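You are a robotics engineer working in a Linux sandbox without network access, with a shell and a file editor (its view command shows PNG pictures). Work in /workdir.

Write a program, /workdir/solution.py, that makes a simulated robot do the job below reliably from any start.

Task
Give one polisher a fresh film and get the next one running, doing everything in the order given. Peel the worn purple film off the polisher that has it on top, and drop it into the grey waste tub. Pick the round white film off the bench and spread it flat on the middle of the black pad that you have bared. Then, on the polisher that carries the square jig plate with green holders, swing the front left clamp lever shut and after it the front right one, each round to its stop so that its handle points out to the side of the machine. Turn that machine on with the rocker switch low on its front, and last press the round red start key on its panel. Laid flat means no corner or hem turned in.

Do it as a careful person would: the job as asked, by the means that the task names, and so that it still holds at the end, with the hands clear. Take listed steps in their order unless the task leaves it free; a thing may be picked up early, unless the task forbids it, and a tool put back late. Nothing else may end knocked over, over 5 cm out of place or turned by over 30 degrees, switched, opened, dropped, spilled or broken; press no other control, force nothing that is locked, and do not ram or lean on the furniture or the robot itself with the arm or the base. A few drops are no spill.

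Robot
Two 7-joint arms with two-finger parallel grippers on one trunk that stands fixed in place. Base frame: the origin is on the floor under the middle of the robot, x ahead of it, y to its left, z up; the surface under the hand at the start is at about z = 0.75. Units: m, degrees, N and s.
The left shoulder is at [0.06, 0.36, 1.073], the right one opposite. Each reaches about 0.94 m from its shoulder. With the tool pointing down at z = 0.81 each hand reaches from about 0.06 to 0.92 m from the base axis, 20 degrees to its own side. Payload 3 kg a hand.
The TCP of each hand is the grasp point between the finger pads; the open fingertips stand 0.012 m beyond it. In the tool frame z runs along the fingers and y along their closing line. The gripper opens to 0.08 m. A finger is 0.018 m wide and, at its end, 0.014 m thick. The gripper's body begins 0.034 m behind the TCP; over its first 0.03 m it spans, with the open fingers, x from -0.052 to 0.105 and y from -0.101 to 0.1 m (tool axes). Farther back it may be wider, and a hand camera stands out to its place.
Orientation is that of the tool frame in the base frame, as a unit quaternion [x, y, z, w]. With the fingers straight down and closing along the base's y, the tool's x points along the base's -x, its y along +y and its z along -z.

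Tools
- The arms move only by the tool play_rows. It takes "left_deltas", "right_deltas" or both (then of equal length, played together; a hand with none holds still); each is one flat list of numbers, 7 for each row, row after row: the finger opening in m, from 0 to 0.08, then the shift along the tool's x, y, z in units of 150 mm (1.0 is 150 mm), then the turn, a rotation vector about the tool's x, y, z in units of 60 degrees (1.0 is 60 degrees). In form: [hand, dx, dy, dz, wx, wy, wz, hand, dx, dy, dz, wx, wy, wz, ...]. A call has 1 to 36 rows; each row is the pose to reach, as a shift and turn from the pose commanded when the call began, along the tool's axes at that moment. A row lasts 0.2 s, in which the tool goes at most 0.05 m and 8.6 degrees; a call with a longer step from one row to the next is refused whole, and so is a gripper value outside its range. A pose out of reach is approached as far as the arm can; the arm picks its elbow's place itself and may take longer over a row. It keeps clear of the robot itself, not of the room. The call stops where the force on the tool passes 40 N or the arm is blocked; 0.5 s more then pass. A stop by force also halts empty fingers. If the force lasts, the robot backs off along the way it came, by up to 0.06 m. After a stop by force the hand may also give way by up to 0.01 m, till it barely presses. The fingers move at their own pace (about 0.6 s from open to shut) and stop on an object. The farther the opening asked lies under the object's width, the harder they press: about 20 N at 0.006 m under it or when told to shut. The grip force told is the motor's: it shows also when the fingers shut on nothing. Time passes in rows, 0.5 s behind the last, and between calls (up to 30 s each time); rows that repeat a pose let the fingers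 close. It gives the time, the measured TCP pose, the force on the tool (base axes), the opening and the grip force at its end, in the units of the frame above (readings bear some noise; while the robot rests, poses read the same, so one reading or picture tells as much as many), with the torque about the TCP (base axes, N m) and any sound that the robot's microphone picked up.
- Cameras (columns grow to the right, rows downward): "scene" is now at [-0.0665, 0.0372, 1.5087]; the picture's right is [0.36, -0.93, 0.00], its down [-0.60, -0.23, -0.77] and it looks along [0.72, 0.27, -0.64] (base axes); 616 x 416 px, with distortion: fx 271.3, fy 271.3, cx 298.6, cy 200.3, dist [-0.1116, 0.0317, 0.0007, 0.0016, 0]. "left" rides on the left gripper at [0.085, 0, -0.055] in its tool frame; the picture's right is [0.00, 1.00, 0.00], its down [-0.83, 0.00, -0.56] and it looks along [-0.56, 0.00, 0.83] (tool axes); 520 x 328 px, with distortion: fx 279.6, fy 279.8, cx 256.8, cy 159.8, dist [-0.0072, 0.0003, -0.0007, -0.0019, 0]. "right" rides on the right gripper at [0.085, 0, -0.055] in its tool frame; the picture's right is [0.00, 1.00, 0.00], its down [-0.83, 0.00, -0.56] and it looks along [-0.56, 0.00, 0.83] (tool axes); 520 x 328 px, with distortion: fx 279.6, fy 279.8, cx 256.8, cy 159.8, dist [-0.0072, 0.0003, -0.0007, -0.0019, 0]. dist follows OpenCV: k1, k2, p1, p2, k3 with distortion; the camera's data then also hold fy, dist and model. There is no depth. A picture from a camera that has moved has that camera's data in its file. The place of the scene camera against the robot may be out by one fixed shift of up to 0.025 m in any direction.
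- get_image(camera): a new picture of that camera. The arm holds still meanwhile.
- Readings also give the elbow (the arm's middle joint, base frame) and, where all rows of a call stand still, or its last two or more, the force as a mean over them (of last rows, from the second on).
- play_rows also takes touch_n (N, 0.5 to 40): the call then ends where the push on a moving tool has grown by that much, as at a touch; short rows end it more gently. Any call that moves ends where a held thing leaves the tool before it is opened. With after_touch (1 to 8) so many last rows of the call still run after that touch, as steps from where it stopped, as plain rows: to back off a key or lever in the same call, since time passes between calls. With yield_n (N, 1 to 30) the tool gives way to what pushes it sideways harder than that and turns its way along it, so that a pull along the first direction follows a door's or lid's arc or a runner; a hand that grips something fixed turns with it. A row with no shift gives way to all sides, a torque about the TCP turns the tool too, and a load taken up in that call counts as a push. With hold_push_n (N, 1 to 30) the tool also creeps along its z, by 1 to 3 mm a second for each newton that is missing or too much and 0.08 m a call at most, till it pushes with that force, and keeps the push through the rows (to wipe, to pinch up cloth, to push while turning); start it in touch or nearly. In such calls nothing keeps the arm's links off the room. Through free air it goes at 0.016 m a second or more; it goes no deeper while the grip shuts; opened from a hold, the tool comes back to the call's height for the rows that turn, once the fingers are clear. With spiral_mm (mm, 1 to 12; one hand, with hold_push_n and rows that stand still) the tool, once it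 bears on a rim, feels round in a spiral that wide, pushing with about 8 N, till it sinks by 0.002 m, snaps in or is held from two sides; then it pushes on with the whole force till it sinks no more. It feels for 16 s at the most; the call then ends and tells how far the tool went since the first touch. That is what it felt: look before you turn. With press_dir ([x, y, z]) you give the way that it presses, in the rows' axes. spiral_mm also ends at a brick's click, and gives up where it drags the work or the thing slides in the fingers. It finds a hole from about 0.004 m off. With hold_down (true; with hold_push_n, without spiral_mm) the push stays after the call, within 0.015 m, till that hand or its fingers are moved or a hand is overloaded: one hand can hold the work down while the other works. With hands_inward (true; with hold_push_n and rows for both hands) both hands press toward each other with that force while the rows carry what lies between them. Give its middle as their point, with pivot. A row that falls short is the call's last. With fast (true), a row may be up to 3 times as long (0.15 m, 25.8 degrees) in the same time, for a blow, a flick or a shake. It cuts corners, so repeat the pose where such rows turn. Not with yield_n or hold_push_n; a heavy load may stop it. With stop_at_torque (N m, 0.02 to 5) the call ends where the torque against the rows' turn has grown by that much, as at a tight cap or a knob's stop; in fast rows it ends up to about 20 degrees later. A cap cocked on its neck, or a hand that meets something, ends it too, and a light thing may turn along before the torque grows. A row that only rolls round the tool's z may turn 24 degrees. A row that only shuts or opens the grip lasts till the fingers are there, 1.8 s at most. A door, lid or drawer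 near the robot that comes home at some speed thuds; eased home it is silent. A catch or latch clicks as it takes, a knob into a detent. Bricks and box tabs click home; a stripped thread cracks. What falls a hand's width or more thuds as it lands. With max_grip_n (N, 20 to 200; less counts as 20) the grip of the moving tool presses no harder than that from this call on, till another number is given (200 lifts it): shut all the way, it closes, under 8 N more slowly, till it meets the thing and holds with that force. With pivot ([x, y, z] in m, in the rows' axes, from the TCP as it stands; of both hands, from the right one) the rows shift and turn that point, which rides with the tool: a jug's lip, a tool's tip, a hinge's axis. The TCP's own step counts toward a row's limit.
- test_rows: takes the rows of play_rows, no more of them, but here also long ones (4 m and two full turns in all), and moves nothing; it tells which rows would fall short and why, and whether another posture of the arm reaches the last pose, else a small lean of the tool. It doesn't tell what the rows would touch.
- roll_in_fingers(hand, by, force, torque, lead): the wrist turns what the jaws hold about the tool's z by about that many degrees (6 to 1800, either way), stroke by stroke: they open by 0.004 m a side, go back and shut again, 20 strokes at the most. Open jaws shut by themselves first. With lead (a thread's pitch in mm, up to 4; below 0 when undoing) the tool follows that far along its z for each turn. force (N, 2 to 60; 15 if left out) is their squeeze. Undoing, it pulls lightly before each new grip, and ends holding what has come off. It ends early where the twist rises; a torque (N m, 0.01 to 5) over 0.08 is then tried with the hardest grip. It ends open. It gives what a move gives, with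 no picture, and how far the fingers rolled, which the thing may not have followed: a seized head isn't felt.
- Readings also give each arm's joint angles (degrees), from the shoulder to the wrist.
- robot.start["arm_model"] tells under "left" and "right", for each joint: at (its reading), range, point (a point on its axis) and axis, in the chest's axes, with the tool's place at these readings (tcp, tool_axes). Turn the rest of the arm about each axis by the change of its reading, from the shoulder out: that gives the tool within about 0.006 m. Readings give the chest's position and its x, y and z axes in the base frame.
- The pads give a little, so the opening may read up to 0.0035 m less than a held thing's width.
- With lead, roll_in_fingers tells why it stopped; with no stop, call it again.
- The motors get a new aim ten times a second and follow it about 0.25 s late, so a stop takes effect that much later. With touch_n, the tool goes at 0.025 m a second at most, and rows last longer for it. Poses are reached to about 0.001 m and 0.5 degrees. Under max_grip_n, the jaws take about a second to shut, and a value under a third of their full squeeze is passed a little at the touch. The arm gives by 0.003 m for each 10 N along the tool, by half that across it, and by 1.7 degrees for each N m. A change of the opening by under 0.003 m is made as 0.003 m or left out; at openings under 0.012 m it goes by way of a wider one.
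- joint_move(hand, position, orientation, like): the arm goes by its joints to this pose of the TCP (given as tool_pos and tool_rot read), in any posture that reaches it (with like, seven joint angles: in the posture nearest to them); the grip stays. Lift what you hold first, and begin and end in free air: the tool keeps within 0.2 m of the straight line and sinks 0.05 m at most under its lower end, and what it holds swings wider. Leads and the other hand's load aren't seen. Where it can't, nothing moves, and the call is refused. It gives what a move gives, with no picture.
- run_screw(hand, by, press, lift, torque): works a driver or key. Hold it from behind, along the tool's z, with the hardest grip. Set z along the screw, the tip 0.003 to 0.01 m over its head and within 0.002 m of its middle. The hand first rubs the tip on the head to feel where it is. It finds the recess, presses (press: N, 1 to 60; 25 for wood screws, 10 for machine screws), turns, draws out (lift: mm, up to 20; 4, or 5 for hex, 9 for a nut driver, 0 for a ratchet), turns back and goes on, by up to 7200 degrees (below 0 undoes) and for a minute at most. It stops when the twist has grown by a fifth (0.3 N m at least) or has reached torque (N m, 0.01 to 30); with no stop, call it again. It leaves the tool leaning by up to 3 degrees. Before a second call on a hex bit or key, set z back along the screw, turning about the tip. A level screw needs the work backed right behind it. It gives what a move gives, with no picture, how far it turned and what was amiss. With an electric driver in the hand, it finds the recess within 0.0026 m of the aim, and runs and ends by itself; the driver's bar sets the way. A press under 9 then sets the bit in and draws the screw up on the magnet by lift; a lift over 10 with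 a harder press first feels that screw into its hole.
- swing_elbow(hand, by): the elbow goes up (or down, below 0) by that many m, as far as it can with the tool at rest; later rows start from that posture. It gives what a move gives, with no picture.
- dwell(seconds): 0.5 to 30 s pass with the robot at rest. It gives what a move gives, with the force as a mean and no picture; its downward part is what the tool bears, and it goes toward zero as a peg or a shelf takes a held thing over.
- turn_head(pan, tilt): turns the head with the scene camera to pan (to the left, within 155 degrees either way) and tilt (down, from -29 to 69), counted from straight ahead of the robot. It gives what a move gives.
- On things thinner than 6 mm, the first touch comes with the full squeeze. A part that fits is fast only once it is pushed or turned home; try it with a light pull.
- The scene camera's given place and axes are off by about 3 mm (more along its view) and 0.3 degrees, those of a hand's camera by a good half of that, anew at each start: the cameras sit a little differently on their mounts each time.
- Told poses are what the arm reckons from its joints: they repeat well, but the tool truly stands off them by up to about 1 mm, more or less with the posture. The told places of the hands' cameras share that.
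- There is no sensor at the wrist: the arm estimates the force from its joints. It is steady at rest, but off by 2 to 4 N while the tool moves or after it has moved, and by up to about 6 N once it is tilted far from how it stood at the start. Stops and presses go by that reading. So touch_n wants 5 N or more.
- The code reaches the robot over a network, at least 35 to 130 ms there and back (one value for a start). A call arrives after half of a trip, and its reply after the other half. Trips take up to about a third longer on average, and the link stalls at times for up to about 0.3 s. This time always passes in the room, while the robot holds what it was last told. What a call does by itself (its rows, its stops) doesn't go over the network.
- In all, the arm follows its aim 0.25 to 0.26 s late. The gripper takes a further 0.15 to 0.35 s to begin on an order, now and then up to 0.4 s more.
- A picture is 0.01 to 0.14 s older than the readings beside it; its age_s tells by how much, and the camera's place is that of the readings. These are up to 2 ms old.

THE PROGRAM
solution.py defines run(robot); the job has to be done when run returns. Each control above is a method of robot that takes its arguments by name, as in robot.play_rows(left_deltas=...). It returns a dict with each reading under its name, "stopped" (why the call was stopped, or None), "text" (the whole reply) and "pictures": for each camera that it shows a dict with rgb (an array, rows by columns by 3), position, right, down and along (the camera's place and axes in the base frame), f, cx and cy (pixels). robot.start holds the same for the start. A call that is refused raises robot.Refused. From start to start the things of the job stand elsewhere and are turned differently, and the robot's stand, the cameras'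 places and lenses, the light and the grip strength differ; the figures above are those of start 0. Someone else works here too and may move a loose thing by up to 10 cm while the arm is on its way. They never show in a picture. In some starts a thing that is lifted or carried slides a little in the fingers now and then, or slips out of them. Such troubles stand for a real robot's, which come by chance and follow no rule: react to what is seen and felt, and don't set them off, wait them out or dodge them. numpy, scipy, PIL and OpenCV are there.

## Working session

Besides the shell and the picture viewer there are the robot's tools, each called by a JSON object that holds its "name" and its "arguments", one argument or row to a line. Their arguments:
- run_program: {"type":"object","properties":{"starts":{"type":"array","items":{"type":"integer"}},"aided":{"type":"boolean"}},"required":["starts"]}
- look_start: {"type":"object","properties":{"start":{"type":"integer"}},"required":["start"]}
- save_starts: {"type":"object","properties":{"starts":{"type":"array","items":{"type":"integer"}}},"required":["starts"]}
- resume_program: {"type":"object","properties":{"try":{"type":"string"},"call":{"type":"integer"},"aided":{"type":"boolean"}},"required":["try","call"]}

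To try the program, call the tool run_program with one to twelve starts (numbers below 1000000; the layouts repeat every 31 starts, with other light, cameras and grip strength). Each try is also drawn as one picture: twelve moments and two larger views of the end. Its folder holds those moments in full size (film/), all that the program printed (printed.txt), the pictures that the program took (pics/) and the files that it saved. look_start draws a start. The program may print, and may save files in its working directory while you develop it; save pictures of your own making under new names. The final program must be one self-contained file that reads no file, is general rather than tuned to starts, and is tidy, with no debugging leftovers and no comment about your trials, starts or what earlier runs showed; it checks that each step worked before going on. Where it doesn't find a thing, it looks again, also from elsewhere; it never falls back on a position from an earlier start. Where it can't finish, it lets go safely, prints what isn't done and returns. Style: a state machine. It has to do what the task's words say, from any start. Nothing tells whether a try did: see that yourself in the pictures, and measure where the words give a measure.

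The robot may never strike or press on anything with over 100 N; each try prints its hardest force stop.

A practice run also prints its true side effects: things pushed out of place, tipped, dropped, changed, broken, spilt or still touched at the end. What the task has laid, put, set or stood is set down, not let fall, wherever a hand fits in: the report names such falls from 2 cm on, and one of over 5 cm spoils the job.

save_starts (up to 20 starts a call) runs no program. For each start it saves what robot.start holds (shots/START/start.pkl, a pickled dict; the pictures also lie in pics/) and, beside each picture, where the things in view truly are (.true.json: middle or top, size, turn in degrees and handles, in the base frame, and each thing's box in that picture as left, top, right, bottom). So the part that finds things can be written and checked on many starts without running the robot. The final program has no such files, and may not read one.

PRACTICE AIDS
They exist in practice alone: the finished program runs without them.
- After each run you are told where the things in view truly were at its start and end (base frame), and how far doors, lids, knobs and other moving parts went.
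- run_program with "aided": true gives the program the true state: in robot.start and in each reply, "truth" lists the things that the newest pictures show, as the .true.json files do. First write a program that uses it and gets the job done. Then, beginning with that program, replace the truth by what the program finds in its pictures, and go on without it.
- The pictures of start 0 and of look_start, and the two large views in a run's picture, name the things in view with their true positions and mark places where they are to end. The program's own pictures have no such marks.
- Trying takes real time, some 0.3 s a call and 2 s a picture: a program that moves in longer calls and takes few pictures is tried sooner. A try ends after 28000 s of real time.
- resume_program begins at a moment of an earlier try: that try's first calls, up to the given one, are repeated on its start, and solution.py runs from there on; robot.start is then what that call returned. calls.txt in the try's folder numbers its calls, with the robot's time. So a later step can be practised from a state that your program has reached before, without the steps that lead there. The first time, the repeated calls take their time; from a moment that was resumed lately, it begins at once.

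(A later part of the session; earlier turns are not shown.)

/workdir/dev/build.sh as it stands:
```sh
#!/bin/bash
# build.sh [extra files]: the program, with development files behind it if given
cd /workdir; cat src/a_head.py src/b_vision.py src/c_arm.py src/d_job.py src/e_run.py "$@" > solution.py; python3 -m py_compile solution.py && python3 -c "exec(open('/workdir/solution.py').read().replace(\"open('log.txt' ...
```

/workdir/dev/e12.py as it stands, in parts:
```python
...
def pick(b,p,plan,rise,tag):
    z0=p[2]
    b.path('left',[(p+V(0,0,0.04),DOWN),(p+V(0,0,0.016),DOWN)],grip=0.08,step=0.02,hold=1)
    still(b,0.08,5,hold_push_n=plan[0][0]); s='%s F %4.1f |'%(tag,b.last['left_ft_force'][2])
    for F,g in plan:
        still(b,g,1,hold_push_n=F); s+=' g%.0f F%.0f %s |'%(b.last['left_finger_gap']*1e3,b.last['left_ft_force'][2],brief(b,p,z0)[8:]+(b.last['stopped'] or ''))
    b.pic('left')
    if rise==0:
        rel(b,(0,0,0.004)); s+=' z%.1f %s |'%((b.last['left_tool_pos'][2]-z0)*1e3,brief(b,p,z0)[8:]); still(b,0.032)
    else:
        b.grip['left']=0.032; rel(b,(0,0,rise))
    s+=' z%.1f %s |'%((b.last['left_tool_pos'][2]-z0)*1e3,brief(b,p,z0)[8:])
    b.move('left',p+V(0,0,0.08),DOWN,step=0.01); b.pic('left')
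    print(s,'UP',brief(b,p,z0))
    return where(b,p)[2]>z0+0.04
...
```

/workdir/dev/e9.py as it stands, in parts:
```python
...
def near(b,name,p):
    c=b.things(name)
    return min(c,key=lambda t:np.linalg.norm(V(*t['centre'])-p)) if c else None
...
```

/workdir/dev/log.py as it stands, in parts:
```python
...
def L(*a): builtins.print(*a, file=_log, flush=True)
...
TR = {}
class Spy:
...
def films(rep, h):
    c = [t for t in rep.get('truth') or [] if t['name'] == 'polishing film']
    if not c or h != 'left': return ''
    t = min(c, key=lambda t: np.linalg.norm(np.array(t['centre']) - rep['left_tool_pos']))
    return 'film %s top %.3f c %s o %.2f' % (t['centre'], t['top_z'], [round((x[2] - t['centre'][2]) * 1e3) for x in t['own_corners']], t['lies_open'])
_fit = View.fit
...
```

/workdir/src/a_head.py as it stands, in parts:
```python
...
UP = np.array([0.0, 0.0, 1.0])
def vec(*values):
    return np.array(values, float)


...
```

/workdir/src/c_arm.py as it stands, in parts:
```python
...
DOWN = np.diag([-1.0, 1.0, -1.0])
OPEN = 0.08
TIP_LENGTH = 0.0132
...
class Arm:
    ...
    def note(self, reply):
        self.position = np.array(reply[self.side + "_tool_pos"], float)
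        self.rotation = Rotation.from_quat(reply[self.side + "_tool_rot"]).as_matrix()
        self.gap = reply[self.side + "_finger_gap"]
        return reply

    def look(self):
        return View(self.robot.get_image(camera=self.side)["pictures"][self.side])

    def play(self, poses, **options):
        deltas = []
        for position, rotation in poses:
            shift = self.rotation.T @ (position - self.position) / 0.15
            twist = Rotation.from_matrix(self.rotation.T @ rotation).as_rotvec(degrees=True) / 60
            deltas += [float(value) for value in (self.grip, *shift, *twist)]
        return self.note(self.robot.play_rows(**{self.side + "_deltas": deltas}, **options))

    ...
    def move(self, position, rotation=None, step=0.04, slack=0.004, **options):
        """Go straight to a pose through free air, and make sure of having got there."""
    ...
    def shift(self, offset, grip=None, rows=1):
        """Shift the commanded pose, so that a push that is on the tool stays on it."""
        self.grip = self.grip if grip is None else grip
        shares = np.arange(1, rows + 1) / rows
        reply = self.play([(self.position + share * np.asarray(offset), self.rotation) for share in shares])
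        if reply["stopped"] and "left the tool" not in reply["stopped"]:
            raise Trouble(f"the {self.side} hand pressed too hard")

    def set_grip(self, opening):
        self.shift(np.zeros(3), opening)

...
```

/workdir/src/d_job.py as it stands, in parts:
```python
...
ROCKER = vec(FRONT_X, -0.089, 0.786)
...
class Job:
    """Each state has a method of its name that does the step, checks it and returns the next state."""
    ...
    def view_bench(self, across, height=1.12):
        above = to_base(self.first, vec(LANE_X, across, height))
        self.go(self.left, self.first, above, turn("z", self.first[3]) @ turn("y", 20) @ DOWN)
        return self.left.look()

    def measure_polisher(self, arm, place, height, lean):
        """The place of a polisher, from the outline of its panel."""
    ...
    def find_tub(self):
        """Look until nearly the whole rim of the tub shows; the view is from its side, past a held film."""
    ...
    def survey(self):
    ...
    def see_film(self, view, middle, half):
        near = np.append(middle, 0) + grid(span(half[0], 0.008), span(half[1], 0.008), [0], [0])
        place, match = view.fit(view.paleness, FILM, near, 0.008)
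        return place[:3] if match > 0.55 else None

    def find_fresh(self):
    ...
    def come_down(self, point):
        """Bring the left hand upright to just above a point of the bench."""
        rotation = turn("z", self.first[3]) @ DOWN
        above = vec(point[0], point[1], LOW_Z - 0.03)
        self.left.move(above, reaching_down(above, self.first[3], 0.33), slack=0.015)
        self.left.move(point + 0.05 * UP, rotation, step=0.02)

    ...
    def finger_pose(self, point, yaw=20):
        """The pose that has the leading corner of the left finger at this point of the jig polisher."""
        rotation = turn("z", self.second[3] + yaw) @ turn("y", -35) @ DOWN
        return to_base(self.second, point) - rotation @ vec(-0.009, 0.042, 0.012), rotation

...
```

```bash
cd /workdir; for s in 5 22 13; do echo "== $s"; grep -B4 -A0 "STOP" runs/017_start$s/log.txt | cut -c1-185 | head -24; done
```

```text
== 5
   62 l n2  [0.3865, 0.3962, 0.7656] F [-0.5, -0.7, -1.2] g 0.0796 q [-5, 14, 0, 165, 5, 0, -10]    film [0.388, 0.397, 0.75] top 0.750 c [0, 0, 0, 0] o 1.00
   63 l n2  [0.3866, 0.3963, 0.7634] F [-0.8, 0.0, -1.0] g 0.0796 q [-5, 15, 0, 165, 5, 0, -10]    film [0.388, 0.397, 0.75] top 0.750 c [0, 0, 0, 0] o 1.00
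   64 l n2  [0.3868, 0.396, 0.7632] F [-1.7, 0.0, 3.4] g 0.0796 q [-5, 15, 0, 165, 5, 0, -10]    film [0.388, 0.397, 0.75] top 0.750 c [0, 0, 0, 0] o 1.00
   65 l n1  [0.3864, 0.3967, 0.7632] F [-6.1, 4.2, 21.8] g 0.0794 q [-5, 15, 0, 165, 5, 0, -10]    film [0.388, 0.398, 0.75] top 0.750 c [0, 0, 0, 0] o 1.00
   66 l n1  [0.3864, 0.3968, 0.7635] F [-2.8, 2.2, -2.0] g 0.0667 q [-5, 15, 0, 165, 5, 0, -10]  STOP stopped in row 1 (left hand): the force on the tool passed its limit a  film [0.389
--
  FIT FILM [0.3877 0.3971 0.75   0.    ] match 0.97 err [-1.3 -0.9]
   73 l n5  [0.3879, 0.397, 0.7677] F [0.1, 2.1, -0.7] g 0.0797 q [-4, 14, 0, 165, 7, 0, -12]    film [0.389, 0.398, 0.75] top 0.750 c [0, 0, 0, 0] o 1.00
   74 l n2  [0.3879, 0.3967, 0.7657] F [0.1, 1.7, -0.7] g 0.0797 q [-4, 14, 0, 165, 7, 0, -12]    film [0.389, 0.398, 0.75] top 0.750 c [0, 0, 0, 0] o 1.00
   75 l n2  [0.388, 0.3966, 0.7637] F [-1.1, 1.5, -0.5] g 0.0797 q [-4, 15, 0, 165, 7, 0, -12]    film [0.389, 0.398, 0.75] top 0.750 c [0, 0, 0, 0] o 1.00
   76 l n2  [0.3884, 0.397, 0.7634] F [-1.0, 1.4, 0.6] g 0.0797 q [-4, 15, 0, 164, 7, 0, -12]  STOP stopped in row 2 (left hand): the force on the tool passed its limit a  film [0.387, 
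--
  110 l n5  [0.3854, 0.3922, 0.7676] F [-1.4, 0.2, 0.5] g 0.0796 q [-3, 14, 0, 165, 11, 0, -14]    film [0.386, 0.393, 0.75] top 0.750 c [0, 0, 0, 0] o 1.00
  111 l n2  [0.385, 0.392, 0.7661] F [-1.4, 0.4, 0.5] g 0.0796 q [-3, 14, 0, 165, 11, 0, -14]    film [0.386, 0.393, 0.75] top 0.750 c [0, 0, 0, 0] o 1.00
  112 l n2  [0.385, 0.3923, 0.7641] F [-2.5, -0.1, -0.5] g 0.0796 q [-3, 15, 1, 165, 11, -1, -14]    film [0.386, 0.393, 0.75] top 0.750 c [0, 0, 0, 0] o 1.00
  113 l n2  [0.3847, 0.3922, 0.7635] F [-0.2, 0.1, 0.7] g 0.0796 q [-3, 15, 1, 165, 11, -1, -14]    film [0.386, 0.393, 0.75] top 0.750 c [0, 0, 0, 0] o 1.00
  114 l n1  [0.385, 0.3922, 0.7633] F [-1.8, -0.5, -0.8] g 0.0796 q [-3, 15, 0, 165, 11, -1, -14]  STOP stopped in row 1 (left hand): the force on the tool passed its limit a  film [0.3
--
  121 l n5  [0.384, 0.3922, 0.7675] F [-1.7, -0.3, 0.8] g 0.0796 q [-1, 14, 0, 165, 13, 0, -15]    film [0.385, 0.393, 0.75] top 0.750 c [0, 0, 0, 0] o 1.00
  122 l n2  [0.3836, 0.393, 0.7654] F [-1.8, 1.3, -1.0] g 0.0796 q [-2, 14, 0, 165, 13, 0, -16]    film [0.385, 0.393, 0.75] top 0.750 c [0, 0, 0, 0] o 1.00
  123 l n2  [0.3836, 0.3929, 0.7638] F [-1.1, 0.6, -1.4] g 0.0796 q [-2, 15, 0, 165, 13, 0, -16]    film [0.385, 0.393, 0.75] top 0.750 c [0, 0, 0, 0] o 1.00
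  124 l n2  [0.3838, 0.3927, 0.7635] F [0.8, 1.8, -0.1] g 0.0796 q [-3, 15, 1, 165, 13, 0, -16]    film [0.385, 0.393, 0.75] top 0.750 c [0, 0, 0, 0] o 1.00
  125 l n1  [0.3844, 0.393, 0.7634] F [-0.5, -0.8, -0.3] g 0.0796 q [-3, 15, 0, 165, 13, 0, -16]  STOP stopped in row 1 (left hand): the force on the tool passed its limit a  film [0.38
== 22
   35 l n2  [0.2919, 0.4513, 0.7656] F [-0.1, 1.2, 0.1] g 0.0796 q [-110, -33, 118, 167, 100, 29, -88]    film [0.29, 0.45, 0.75] top 0.750 c [0, 0, 0, 0] o 1.00
   36 l n2  [0.2919, 0.4517, 0.7636] F [-0.1, 0.6, 0.3] g 0.0796 q [-110, -34, 119, 167, 101, 30, -88]    film [0.29, 0.45, 0.75] top 0.750 c [0, 0, 0, 0] o 1.00
   37 l n2  [0.2915, 0.4521, 0.7633] F [0.4, 0.0, 8.5] g 0.0796 q [-110, -34, 119, 167, 101, 30, -88]    film [0.29, 0.451, 0.75] top 0.750 c [0, 0, 0, 0] o 1.00
   38 l n1  [0.2914, 0.4514, 0.7632] F [-0.5, 2.1, 14.8] g 0.0796 q [-110, -34, 119, 167, 101, 30, -88]    film [0.29, 0.451, 0.75] top 0.750 c [0, 0, 0, 0] o 1.00
   39 l n1  [0.293, 0.4515, 0.7633] F [-0.5, 0.4, -0.5] g 0.0676 q [-110, -34, 119, 167, 100, 30, -88]  STOP stopped in row 1 (left hand): the force on the tool passed its limit a  film
--
   48 l n2  [0.2929, 0.4507, 0.7631] F [-0.2, 1.0, 1.0] g 0.0796 q [-112, -32, 121, 166, 99, 28, -88]    film [0.291, 0.45, 0.75] top 0.750 c [0, 0, 0, 0] o 1.00
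   49 l n2  [0.2929, 0.4509, 0.763] F [-0.5, -2.9, 18.2] g 0.0796 q [-112, -32, 121, 166, 99, 28, -88]    film [0.291, 0.45, 0.75] top 0.750 c [0, 0, 0, 0] o 1.00
   50 l n1  [0.2925, 0.4507, 0.763] F [-1.6, -3.9, 25.9] g 0.0796 q [-112, -32, 121, 166, 99, 28, -88]    film [0.291, 0.451, 0.751] top 0.753 c [1, -1, 0, -1] o 1.00
   51 l n1  [0.2932, 0.4517, 0.763] F [-1.6, -4.2, 24.0] g 0.0664 q [-113, -33, 121, 166, 100, 28, -88]    film [0.292, 0.447, 0.751] top 0.755 c [1, -1, -1, -1] o 1.00
   52 l n1  [0.2935, 0.4518, 0.7631] F [0.1, 0.5, 0.9] g 0.0564 q [-112, -33, 120, 166, 99, 28, -88]  STOP stopped in row 1 (left hand): the force on the tool passed its limit a  film [
--
   60 l n2  [0.2944, 0.4472, 0.7658] F [0.2, 2.1, -0.6] g 0.08 q [-109, -33, 119, 167, 99, 29, -86]    film [0.292, 0.445, 0.75] top 0.750 c [0, 0, 0, 0] o 1.00
   61 l n2  [0.2943, 0.447, 0.7638] F [0.2, 1.8, -0.2] g 0.08 q [-110, -33, 119, 167, 99, 29, -87]    film [0.292, 0.445, 0.75] top 0.750 c [0, 0, 0, 0] o 1.00
   62 l n2  [0.2943, 0.447, 0.7632] F [1.0, 1.8, 9.6] g 0.08 q [-110, -34, 120, 167, 100, 29, -87]    film [0.292, 0.445, 0.75] top 0.750 c [0, 0, 0, 0] o 1.00
   63 l n1  [0.2941, 0.4467, 0.7633] F [0.0, -2.4, -1.6] g 0.08 q [-110, -34, 120, 167, 100, 29, -87]    film [0.292, 0.445, 0.75] top 0.750 c [0, 0, 0, 0] o 1.00
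   64 l n1  [0.2943, 0.4477, 0.7636] F [0.9, 1.0, 0.0] g 0.068 q [-110, -34, 119, 167, 100, 29, -87]  STOP stopped in row 1 (left hand): the force on the tool passed its limit a  film [
--
  FIT FILM [0.2942 0.4489 0.75   0.    ] match 0.97 err [2.2 1.9]
   71 l n5  [0.2942, 0.4492, 0.7667] F [1.6, -0.2, -1.3] g 0.08 q [-109, -33, 118, 167, 99, 29, -87]    film [0.292, 0.447, 0.75] top 0.750 c [0, 0, 0, 0] o 1.00
   72 l n2  [0.2941, 0.4491, 0.7651] F [1.9, -0.2, -1.0] g 0.08 q [-110, -33, 119, 167, 100, 29, -87]    film [0.292, 0.447, 0.75] top 0.750 c [0, 0, 0, 0] o 1.00
   73 l n2  [0.294, 0.4489, 0.7635] F [2.2, -0.4, -1.4] g 0.08 q [-110, -34, 119, 167, 100, 29, -87]    film [0.292, 0.447, 0.75] top 0.750 c [0, 0, 0, 0] o 1.00
   74 l n2  [0.2945, 0.4487, 0.7638] F [0.5, 0.0, -0.7] g 0.08 q [-110, -34, 119, 167, 100, 29, -87]  STOP stopped in row 2 (left hand): the force on the tool passed its limit a  film [
--
== 13
   11 l n2  [0.7115, 0.4666, 1.0322] F [0.5, -0.1, -1.2] g 0.08 q [-5, 21, -4, 95, 2, 63, -10]    film [0.712, 0.469, 1.019] top 1.019 c [0, 0, 0, 0] o 1.00
   12 l n2  [0.7116, 0.4666, 1.031] F [1.3, 0.5, 1.0] g 0.08 q [-5, 21, -4, 95, 2, 62, -10]    film [0.712, 0.469, 1.019] top 1.019 c [0, 0, 0, 0] o 1.00
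   13 l n2  [0.7116, 0.4666, 1.031] F [0.6, 0.3, 3.6] g 0.08 q [-5, 21, -4, 95, 2, 63, -10]    film [0.712, 0.469, 1.019] top 1.019 c [0, 0, 0, 0] o 1.00
   14 l n1  [0.7116, 0.4666, 1.031] F [-0.7, 0.3, 8.4] g 0.08 q [-5, 21, -4, 95, 2, 62, -10]    film [0.712, 0.469, 1.019] top 1.019 c [0, 0, 0, 0] o 1.00
   15 l n1  [0.7119, 0.4668, 1.0325] F [1.5, 1.0, -0.8] g 0.04 q [-5, 21, -4, 95, 1, 62, -10]  STOP stopped in row 1 (left hand): the force on the tool passed its limit a  film [0.723, 
--
   21 l n2  [0.7187, 0.4732, 1.0348] F [1.1, 0.2, 0.7] g 0.0794 q [-5, 23, -4, 92, 2, 65, -11]    film [0.719, 0.476, 1.02] top 1.027 c [2, 0, -1, 0] o 1.00
   22 l n2  [0.7186, 0.473, 1.0325] F [0.9, 0.4, 0.3] g 0.0794 q [-5, 23, -4, 92, 2, 64, -11]    film [0.719, 0.478, 1.02] top 1.022 c [-1, 0, -1, 2] o 1.00
   23 l n2  [0.7188, 0.4731, 1.032] F [0.8, 0.6, 2.2] g 0.0794 q [-5, 23, -4, 92, 2, 64, -11]    film [0.72, 0.478, 1.019] top 1.022 c [0, 0, 0, 3] o 1.00
   24 l n1  [0.7189, 0.4732, 1.0319] F [0.2, 0.5, 8.6] g 0.0794 q [-5, 23, -4, 92, 2, 64, -11]    film [0.72, 0.478, 1.019] top 1.023 c [0, 0, 0, 3] o 1.00
   25 l n1  [0.7187, 0.4731, 1.032] F [0.9, 2.8, -0.7] g 0.041 q [-5, 23, -4, 92, 2, 64, -11]  STOP stopped in row 1 (left hand): the held thing left the tool; the comman  film [0.72, 0
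--
  107 r n3  [0.4828, 0.0235, 1.1358] F [0.6, -1.0, -0.3] g 0.0 q [29, 1, 12, 106, 0, 71, 43]    
  108 r n8  [0.6112, 0.022, 1.1253] F [0.1, -1.4, -1.8] g 0.0 q [24, 21, 12, 81, -4, 77, -6]    
  109 r n6  [0.6111, 0.0226, 1.0567] F [0.8, -0.7, -0.1] g 0.0 q [24, 22, 12, 90, -5, 67, -6]    
  110 r n22 [0.5713, 0.096, 1.0561] F [-1.9, -0.6, 0.1] g 0.0 q [36, 25, 6, 85, -2, 68, 69]    
  111 r n8  [0.5821, 0.1071, 1.0568] F [-2.8, -1.8, -1.2] g 0.0 q [39, 28, 3, 80, -1, 70, 68]  STOP stopped in row 7 (right hand): the force on the tool changed by as muc heard: click 
--
STATE right_lever t=156
  114 r n6  [0.5866, -0.0691, 1.1268] F [0.5, -0.2, -1.5] g 0.0 q [28, 7, 0, 100, 0, 71, 46]    
  115 r n6  [0.5856, -0.0687, 1.0558] F [-0.8, -1.6, -1.3] g 0.0 q [28, 9, 0, 108, 0, 62, 46]    
  116 r n23 [0.5839, -0.1509, 1.0558] F [-1.2, -1.2, -1.6] g 0.0 q [21, 3, 0, 116, 0, 60, -37]    
  117 r n8  [0.5987, -0.1583, 1.0561] F [-4.1, 0.7, 0.0] g 0.0 q [20, 5, 0, 113, 0, 60, -38]  STOP stopped in row 7 (right hand): the force on the tool changed by as muc heard: click 
--
```

```bash
cd /workdir; sed -n '/STATE find_fresh/,$p' runs/017_start13/log.txt | cut -c1-175 | sed -E 's/ F \[/ F[/; s/    film/ film/' | awk 'NR>12' | head -110; grep -m2 -n "passed its limit" runs/017_start5/calls.txt runs/017_start5/printed.txt | cut -c1-400
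```

```text
   63 l n12 [0.4394, 0.5261, 0.763] F[0.9, -2.0, 7.0] g 0.0099 q [-18, 21, -3, 151, 8, 7, -29] film [0.441, 0.49, 0.75] top 0.750 c [0, 0, 0, 0] o 1.00
   64 l n4  [0.439, 0.5258, 0.7905] F[-0.7, 0.7, 0.5] g 0.0096 q [-16, 15, -5, 152, 6, 11, -28] film [0.441, 0.49, 0.75] top 0.750 c [0, 0, 0, 0] o 1.00
STATE find_fresh t=87
   65 l n5  [0.4749, 0.5264, 0.931] F[1.1, 2.7, -1.5] g 0.0794 q [-13, -3, -8, 146, -1, 37, -20] film [0.441, 0.49, 0.75] top 0.750 c [0, 0, 0, 0] o 1.00
   66 l n7  [0.4744, 0.3843, 1.0791] F[-0.6, 0.7, -1.3] g 0.0794 q [-5, -10, 2, 127, 0, 83, -2] film [0.43, 0.299, 0.768] top 0.796 c [-13, -2, 13, -11] o 0.85
   67 image left
  FIT FILM [0.4392 0.4864 0.75   0.    ] match 0.99 err [-1.8 -3.6]
STATE pick t=90
   68 l n7  [0.4395, 0.4873, 0.901] F[0.8, -0.1, -1.0] g 0.0794 q [-11, -6, -7, 155, -2, 30, -17] film [0.441, 0.49, 0.75] top 0.750 c [0, 0, 0, 0] o 1.00
   69 l n7  [0.4394, 0.4859, 0.8] F[0.0, 0.2, -0.6] g 0.0794 q [-11, 12, -5, 155, 4, 12, -21] film [0.441, 0.49, 0.75] top 0.750 c [0, 0, 0, 0] o 1.00
   70 image left
  FIT FILM [0.4399 0.4873 0.75   0.    ] match 0.99 err [-1.1 -2.7]
   71 l n5  [0.4402, 0.4871, 0.767] F[-0.4, 1.7, -0.1] g 0.0794 q [-13, 19, -3, 153, 6, 7, -23] film [0.441, 0.49, 0.75] top 0.750 c [0, 0, 0, 0] o 1.00
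   72 l n2  [0.44, 0.4869, 0.7644] F[0.3, 1.8, 0.3] g 0.0794 q [-13, 19, -3, 153, 6, 7, -23] film [0.441, 0.49, 0.75] top 0.750 c [0, 0, 0, 0] o 1.00
   73 l n2  [0.44, 0.487, 0.7633] F[1.0, 1.9, 1.5] g 0.0794 q [-14, 20, -2, 153, 6, 7, -23] film [0.441, 0.49, 0.75] top 0.750 c [0, 0, 0, 0] o 1.00
   74 l n2  [0.4404, 0.487, 0.7631] F[-0.4, 2.0, 8.4] g 0.0794 q [-14, 20, -2, 153, 7, 6, -23] film [0.441, 0.49, 0.75] top 0.750 c [0, 0, 0, 0] o 1.00
   75 l n1  [0.4405, 0.4871, 0.7631] F[-1.9, 2.1, 12.2] g 0.0794 q [-14, 20, -2, 153, 7, 6, -23] film [0.441, 0.49, 0.75] top 0.750 c [0, 0, 0, 0] o 1.00
   76 l n1  [0.441, 0.4871, 0.7631] F[2.2, 0.5, 7.3] g 0.0659 q [-14, 20, -2, 153, 7, 6, -23] film [0.442, 0.489, 0.757] top 0.771 c [-4, -7, -7, -7] o 0.97
   77 l n1  [0.4406, 0.4873, 0.7631] F[1.0, 1.3, 4.3] g 0.0563 q [-14, 20, -2, 153, 7, 6, -23] film [0.441, 0.488, 0.76] top 0.779 c [9, -9, -10, -10] o 0.86
   78 l n1  [0.4405, 0.4873, 0.7632] F[1.9, 1.7, 3.4] g 0.0413 q [-14, 20, -2, 153, 7, 6, -23] film [0.443, 0.489, 0.763] top 0.789 c [5, -12, -13, -12] o 0.62
   79 l n1  [0.4401, 0.487, 0.7663] F[0.1, 1.6, -0.5] g 0.0314 q [-14, 19, -2, 153, 7, 7, -23] film [0.439, 0.492, 0.764] top 0.798 c [9, -12, 2, -14] o 0.65
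   80 l n8  [0.4396, 0.4876, 0.83] F[0.3, 1.3, -2.1] g 0.0314 q [-11, 6, -6, 156, 2, 17, -20] film [0.438, 0.494, 0.815] top 0.873 c [-25, -28, 27, 21] o 0.62
   81 image left
STATE lay t=107
   82 l n6  [0.4752, 0.4873, 0.9298] F[0.1, 2.4, -1.4] g 0.0314 q [-10, -5, -6, 148, 0, 36, -16] film [0.474, 0.494, 0.915] top 0.973 c [-25, -28, 27, 21] o 0.59
   83 l n10 [0.4757, 0.4656, 1.1359] F[-1.6, 0.9, -1.2] g 0.0314 q [-9, -23, -4, 133, -1, 70, -12] film [0.474, 0.472, 1.12] top 1.179 c [-24, -27, 28, 22] o 0.60
   84 l n11 [0.7113, 0.4671, 1.1351] F[0.5, 1.1, -1.0] g 0.0314 q [-7, 18, -2, 83, 0, 77, -9] film [0.71, 0.473, 1.12] top 1.178 c [-25, -28, 27, 21] o 0.60
   85 image left
   86 l n7  [0.7109, 0.4666, 1.0661] F[0.7, 0.7, 1.1] g 0.0314 q [-7, 19, -2, 92, 0, 67, -9] film [0.709, 0.473, 1.052] top 1.107 c [-21, -24, 23, 16] o 0.64
   87 l n1  [0.711, 0.4661, 1.0662] F[1.8, 1.9, -0.1] g 0.0506 q [-7, 19, -2, 92, 0, 68, -9] film [0.719, 0.48, 1.022] top 1.030 c [5, 4, -2, -5] o 1.00
   88 l n1  [0.7108, 0.4661, 1.066] F[1.8, 1.9, -0.1] g 0.08 q [-7, 19, -2, 92, 0, 68, -9] film [0.719, 0.48, 1.022] top 1.030 c [5, 4, -2, -5] o 1.00
STATE centre t=119
   89 l n3  [0.7103, 0.4665, 1.1345] F[1.2, 0.5, -0.5] g 0.08 q [-7, 18, -2, 84, 0, 77, -9] film [0.719, 0.48, 1.022] top 1.030 c [5, 4, -2, -5] o 1.00
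   90 l n2  [0.68, 0.4675, 1.1442] F[0.7, 1.7, -1.2] g 0.08 q [-7, 12, -2, 91, 0, 75, -10] film [0.719, 0.48, 1.022] top 1.030 c [5, 4, -2, -5] o 1.00
   91 image left
  FIT FILM [0.7189 0.476  1.019  0.    ] match 0.89 err [-0.1 -4. ]
   92 l n4  [0.7147, 0.4717, 1.0689] F[0.1, 0.8, -0.7] g 0.0602 q [-7, 20, -2, 91, 1, 68, -10] film [0.719, 0.48, 1.022] top 1.030 c [5, 4, -2, -5] o 1.00
   93 l n5  [0.7143, 0.4717, 1.0359] F[-1.0, 2.1, 1.1] g 0.0602 q [-7, 21, -2, 94, 1, 64, -10] film [0.719, 0.48, 1.022] top 1.030 c [5, 4, -2, -5] o 1.00
   94 l n2  [0.7143, 0.4718, 1.0337] F[0.4, 0.4, 0.5] g 0.0602 q [-7, 21, -2, 94, 1, 63, -10] film [0.718, 0.48, 1.022] top 1.028 c [5, 4, -1, -5] o 1.00
   95 l n2  [0.7144, 0.4718, 1.0325] F[0.5, 0.9, 1.0] g 0.0602 q [-7, 21, -2, 94, 1, 63, -10] film [0.719, 0.48, 1.021] top 1.027 c [4, 5, -2, -4] o 1.00
   96 l n2  [0.7142, 0.4718, 1.0318] F[-0.4, 1.5, 3.0] g 0.0602 q [-7, 22, -2, 94, 1, 63, -10] film [0.719, 0.48, 1.021] top 1.026 c [2, 4, -1, -3] o 1.00
   97 l n1  [0.7144, 0.4718, 1.0317] F[-0.6, 1.5, 4.7] g 0.0602 q [-7, 22, -2, 94, 1, 63, -10] film [0.719, 0.48, 1.021] top 1.025 c [2, 3, -1, -3] o 1.00
   98 l n5  [0.7073, 0.4623, 1.0318] F[2.7, 3.2, 3.5] g 0.0602 q [-7, 20, -2, 96, 0, 62, -9] film [0.712, 0.471, 1.021] top 1.025 c [2, 3, -1, -2] o 1.00
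   99 l n4  [0.7077, 0.4613, 1.0594] F[0.5, 2.0, -1.7] g 0.0602 q [-7, 19, -2, 94, 0, 66, -9] film [0.711, 0.47, 1.022] top 1.027 c [5, 2, -2, -3] o 1.00
STATE centre t=131
  100 l n3  [0.7064, 0.4612, 1.1345] F[-0.1, 2.0, -0.1] g 0.0602 q [-6, 17, -2, 85, 0, 76, -9] film [0.711, 0.47, 1.022] top 1.027 c [5, 2, -2, -3] o 1.00
  101 l n2  [0.6796, 0.4679, 1.144] F[0.3, 1.7, -1.1] g 0.0602 q [-7, 12, -2, 91, 0, 76, -10] film [0.711, 0.47, 1.022] top 1.027 c [5, 2, -2, -3] o 1.00
  102 image left
  FIT FILM [0.7114 0.4668 1.019  0.    ] match 1.00 err [ 0.4 -3.2]
  103 l n7  [0.4752, 0.4671, 1.1346] F[1.0, 2.0, -1.3] g 0.08 q [-9, -23, -4, 133, -2, 69, -12] film [0.711, 0.47, 1.022] top 1.027 c [5, 2, -2, -3] o 1.00
  104 l n4  [0.4745, 0.514, 1.1998] F[-1.6, -0.5, 0.0] g 0.08 q [-11, -21, -7, 122, -3, 79, -17] film [0.711, 0.47, 1.022] top 1.027 c [5, 2, -2, -3] o 1.00
STATE left_lever t=137
  105 r n12 [0.4767, -0.0194, 1.0784] F[0.8, -0.4, -1.0] g 0.08 q [28, -1, 11, 119, 0, 62, 39]    
  106 image right
  FIT PANEL [ 0.7108 -0.0198  0.     -0.6547] match 1.00 err [0.2 2.4]
  107 r n3  [0.4828, 0.0235, 1.1358] F[0.6, -1.0, -0.3] g 0.0 q [29, 1, 12, 106, 0, 71, 43]    
  108 r n8  [0.6112, 0.022, 1.1253] F[0.1, -1.4, -1.8] g 0.0 q [24, 21, 12, 81, -4, 77, -6]    
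  109 r n6  [0.6111, 0.0226, 1.0567] F[0.8, -0.7, -0.1] g 0.0 q [24, 22, 12, 90, -5, 67, -6]    
  110 r n22 [0.5713, 0.096, 1.0561] F[-1.9, -0.6, 0.1] g 0.0 q [36, 25, 6, 85, -2, 68, 69]    
  111 r n8  [0.5821, 0.1071, 1.0568] F[-2.8, -1.8, -1.2] g 0.0 q [39, 28, 3, 80, -1, 70, 68]  STOP stopped in row 7 (right hand): the force on the tool changed by as muc hear
  112 r n2  [0.5748, 0.1073, 1.0554] F[0.7, -0.2, -0.4] g 0.0 q [39, 27, 3, 82, -1, 69, 69]    
  113 r n5  [0.5743, 0.1075, 1.1256] F[0.1, 0.4, -1.5] g 0.0 q [39, 26, 4, 73, -1, 79, 68]    
  INFO past (np.int64(3), "stopped in row 7 (right hand): the force on the tool changed by as much as was asked; the commanded pose now lies on the row's line, as far along as
STATE right_lever t=156
  114 r n6  [0.5866, -0.0691, 1.1268] F[0.5, -0.2, -1.5] g 0.0 q [28, 7, 0, 100, 0, 71, 46]    
  115 r n6  [0.5856, -0.0687, 1.0558] F[-0.8, -1.6, -1.3] g 0.0 q [28, 9, 0, 108, 0, 62, 46]    
  116 r n23 [0.5839, -0.1509, 1.0558] F[-1.2, -1.2, -1.6] g 0.0 q [21, 3, 0, 116, 0, 60, -37]    
  117 r n8  [0.5987, -0.1583, 1.0561] F[-4.1, 0.7, 0.0] g 0.0 q [20, 5, 0, 113, 0, 60, -38]  STOP stopped in row 7 (right hand): the force on the tool changed by as muc heard
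  118 r n2  [0.5928, -0.1619, 1.0564] F[-0.2, -1.8, -1.2] g 0.0 q [20, 4, 0, 115, 0, 60, -39]    
  119 r n5  [0.5925, -0.1622, 1.1259] F[1.7, -0.7, -2.7] g 0.0 q [19, 1, 0, 108, 0, 70, -39]    
  INFO past (np.int64(4), "stopped in row 7 (right hand): the force on the tool changed by as much as was asked; the commanded pose now lies on the row's line, as far along as
STATE switch_on t=171
  120 r n12 [0.48, -0.2173, 1.1343] F[0.3, -0.8, -0.1] g 0.08 q [14, -20, 3, 131, 1, 69, 28]    
  121 r n7  [0.4671, -0.2156, 0.9352] F[-0.4, -2.1, -1.2] g 0.08 q [-41, -17, 56, 158, -73, 1, 100]    
  122 r n6  [0.4905, -0.1615, 0.8846] F[1.6, -1.5, 0.6] g 0.08 q [-100, -18, 120, 158, -28, -26, 36]    
  123 r n6  [0.509, -0.1536, 0.8207] F[0.6, -0.2, -1.6] g 0.08 q [-137, -26, 163, 152, -3, -32, 13] SHORT   
  124 r n3  [0.5129, -0.1511, 0.8071] F[0.5, -1.2, 0.5] g 0.08 q [-137, -29, 163, 150, -3, -33, 14] SHORT   
  125 r n2  [0.5157, -0.1501, 0.8005] F[0.0, -0.9, -0.2] g 0.08 q [-137, -30, 163, 149, -3, -32, 14] SHORT   
PRINT Could not turn the jig polisher on: the right hand cannot reach [ 0.515 -0.151  0.791].
STATE switch_on t=183
  126 r n10 [0.4808, -0.2191, 1.1345] F[0.1, -1.5, -1.2] g 0.08 q [-111, 29, 137, 130, -20, 72, 46]    
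  127 r n7  [0.4674, -0.2155, 0.9344] F[1.1, -1.4, -0.2] g 0.08 q [-122, 12, 138, 156, -91, 22, 108]    
  128 r n6  [0.4898, -0.162, 0.885] F[0.1, 0.7, 0.3] g 0.08 q [-69, 53, 81, 149, -119, 41, 83]    
  129 r n6  [0.5151, -0.1507, 0.7902] F[0.0, -1.8, -0.9] g 0.08 q [-55, 63, 65, 140, -135, 44, 89]    
  130 r n10 [0.5361, -0.1514, 0.7909] F[-0.5, 0.3, -1.9] g 0.08 q [-54, 64, 64, 136, -133, 42, 86]  STOP stopped in row 8 (right hand): the force on the tool changed by as mu
  131 r n3  [0.5056, -0.1512, 0.7909] F[1.9, -0.9, -0.8] g 0.08 q [-56, 63, 65, 142, -136, 45, 91]    
  132 r n5  [0.4886, -0.1171, 0.9246] F[0.3, -0.9, -0.4] g 0.08 q [-65, 52, 89, 148, -110, 46, 83]    
  133 image right
  INFO lit 0.09012133
STATE start t=197
  134 r n5  [0.5424, -0.1183, 0.8832] F[0.0, -0.3, -1.5] g 0.08 q [-56, 57, 77, 138, -116, 43, 81]    
  135 r n9  [0.56, -0.1183, 0.8749] F[-1.7, -1.2, 0.7] g 0.08 q [-54, 58, 74, 135, -117, 42, 80]  STOP stopped in row 7 (right hand): the force on the tool changed by as muc 
  136 r n3  [0.5322, -0.1177, 0.8866] F[1.0, -1.0, 0.1] g 0.08 q [-57, 55, 78, 140, -116, 44, 83]    
  137 r n5  [0.4901, -0.202, 1.0041] F[0.7, -0.3, -0.5] g 0.08 q [-92, 54, 106, 154, -93, 42, 62]    
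PRINT The job is done.
```

```bash
cd /workdir; cat > dev/x1.py <<'E'
def brief(job, near):
    c = [t for t in TR['now'] if t['name'] == 'polishing film']
    t = min(c, key=lambda t: np.linalg.norm(np.array(t['centre']) - near)); oc = np.array(t['own_corners'])
    return 'top%3.0f c%s' % ((t['top_z'] - near[2]) * 1e3, str(((oc[:, 2] - near[2]) * 1e3).round().astype(int).tolist()).replace(' ', '')), np.array(t['centre'])
def step(arm, dz, grip=None):
    arm.grip = arm.grip if grip is None else grip
    r = arm.play([(arm.position + dz * UP, arm.rotation)] * 3)
    return r['left_mean force'][2] if 'left_mean force' in r else r['left_ft_force'][2], r['left_ft_force'][2], r['stopped']
def run(robot):
    spy = Spy(robot); spy.verbose = False; job = Job(spy); job.survey(); job.find_tub(); a = job.left
    sid = round(job.first[0] * 20)
    for k, F in enumerate({11: (5, 3, 7, 5), 13: (4, 6, 8, 4), 14: (6, 4, 8, 6), 16: (5, 7, 3, 5)}.get(sid, (5, 7, 4))):
        job.find_fresh(); job.come_down(job.film); film = job.see_film(a.look(), job.film, (0.024, 0.024))
        a.move(film + (TIP_LENGTH + 0.0025) * UP, step=0.01); free = step(a, -0.0005)[0]; s = 'F%d free %.1f:' % (F, free)
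        for n in range(25):
            m, i, st = step(a, -0.0003); s += ' %.1f/%.0f' % (m - free, i - free)
            if m - free > F - 0.7 or st: break
        s += ' z%.1f' % ((a.position[2] - 0.75) * 1e3)
        for g in (0.068, 0.056, 0.043):
            m, i, st = step(a, 0, g); s += ' | g%.0f %.1f %s %s' % (a.gap * 1e3, m - free, brief(job, film)[0], (st or '')[28:60])
        a.shift(0.0045 * UP, 0.032); s += ' | z%.1f %s' % ((a.position[2] - 0.75) * 1e3, brief(job, film)[0])
        a.move(film + 0.08 * UP, step=0.01); s += ' UP ' + brief(job, film)[0]
        a.move(film + 0.047 * UP, step=0.012); a.set_grip(0.05); a.set_grip(OPEN); s += ' LAID ' + brief(job, film)[0]
        L('X', s)
    job.view_bench(0.05, 1.15)
    spy.verbose = True; r = job.right
    job.second = job.measure_polisher(r, job.second, 1.08, 0)
    r.move(vec(0.42, -0.42, 1.2), DOWN)
    for n in range(3):
        rep = r.note(spy.swing_elbow(hand='right', by=-0.3)); L('SWING', rep['right_joint angles'], rep['right_elbow'], rep['text'][:200].replace('\n', ' '))
    try:
        r.move(*job.finger_pose(vec(-0.24, -0.18, 0.95), 20)); r.move(*job.finger_pose(vec(-0.22, -0.1, 0.88))); r.move(*job.finger_pose(ROCKER - vec(0.02, 0, 0)))
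    except Trouble as e: L('TROUBLE', e)
E
dev/build.sh dev/log.py dev/x1.py
```

```text
built
```

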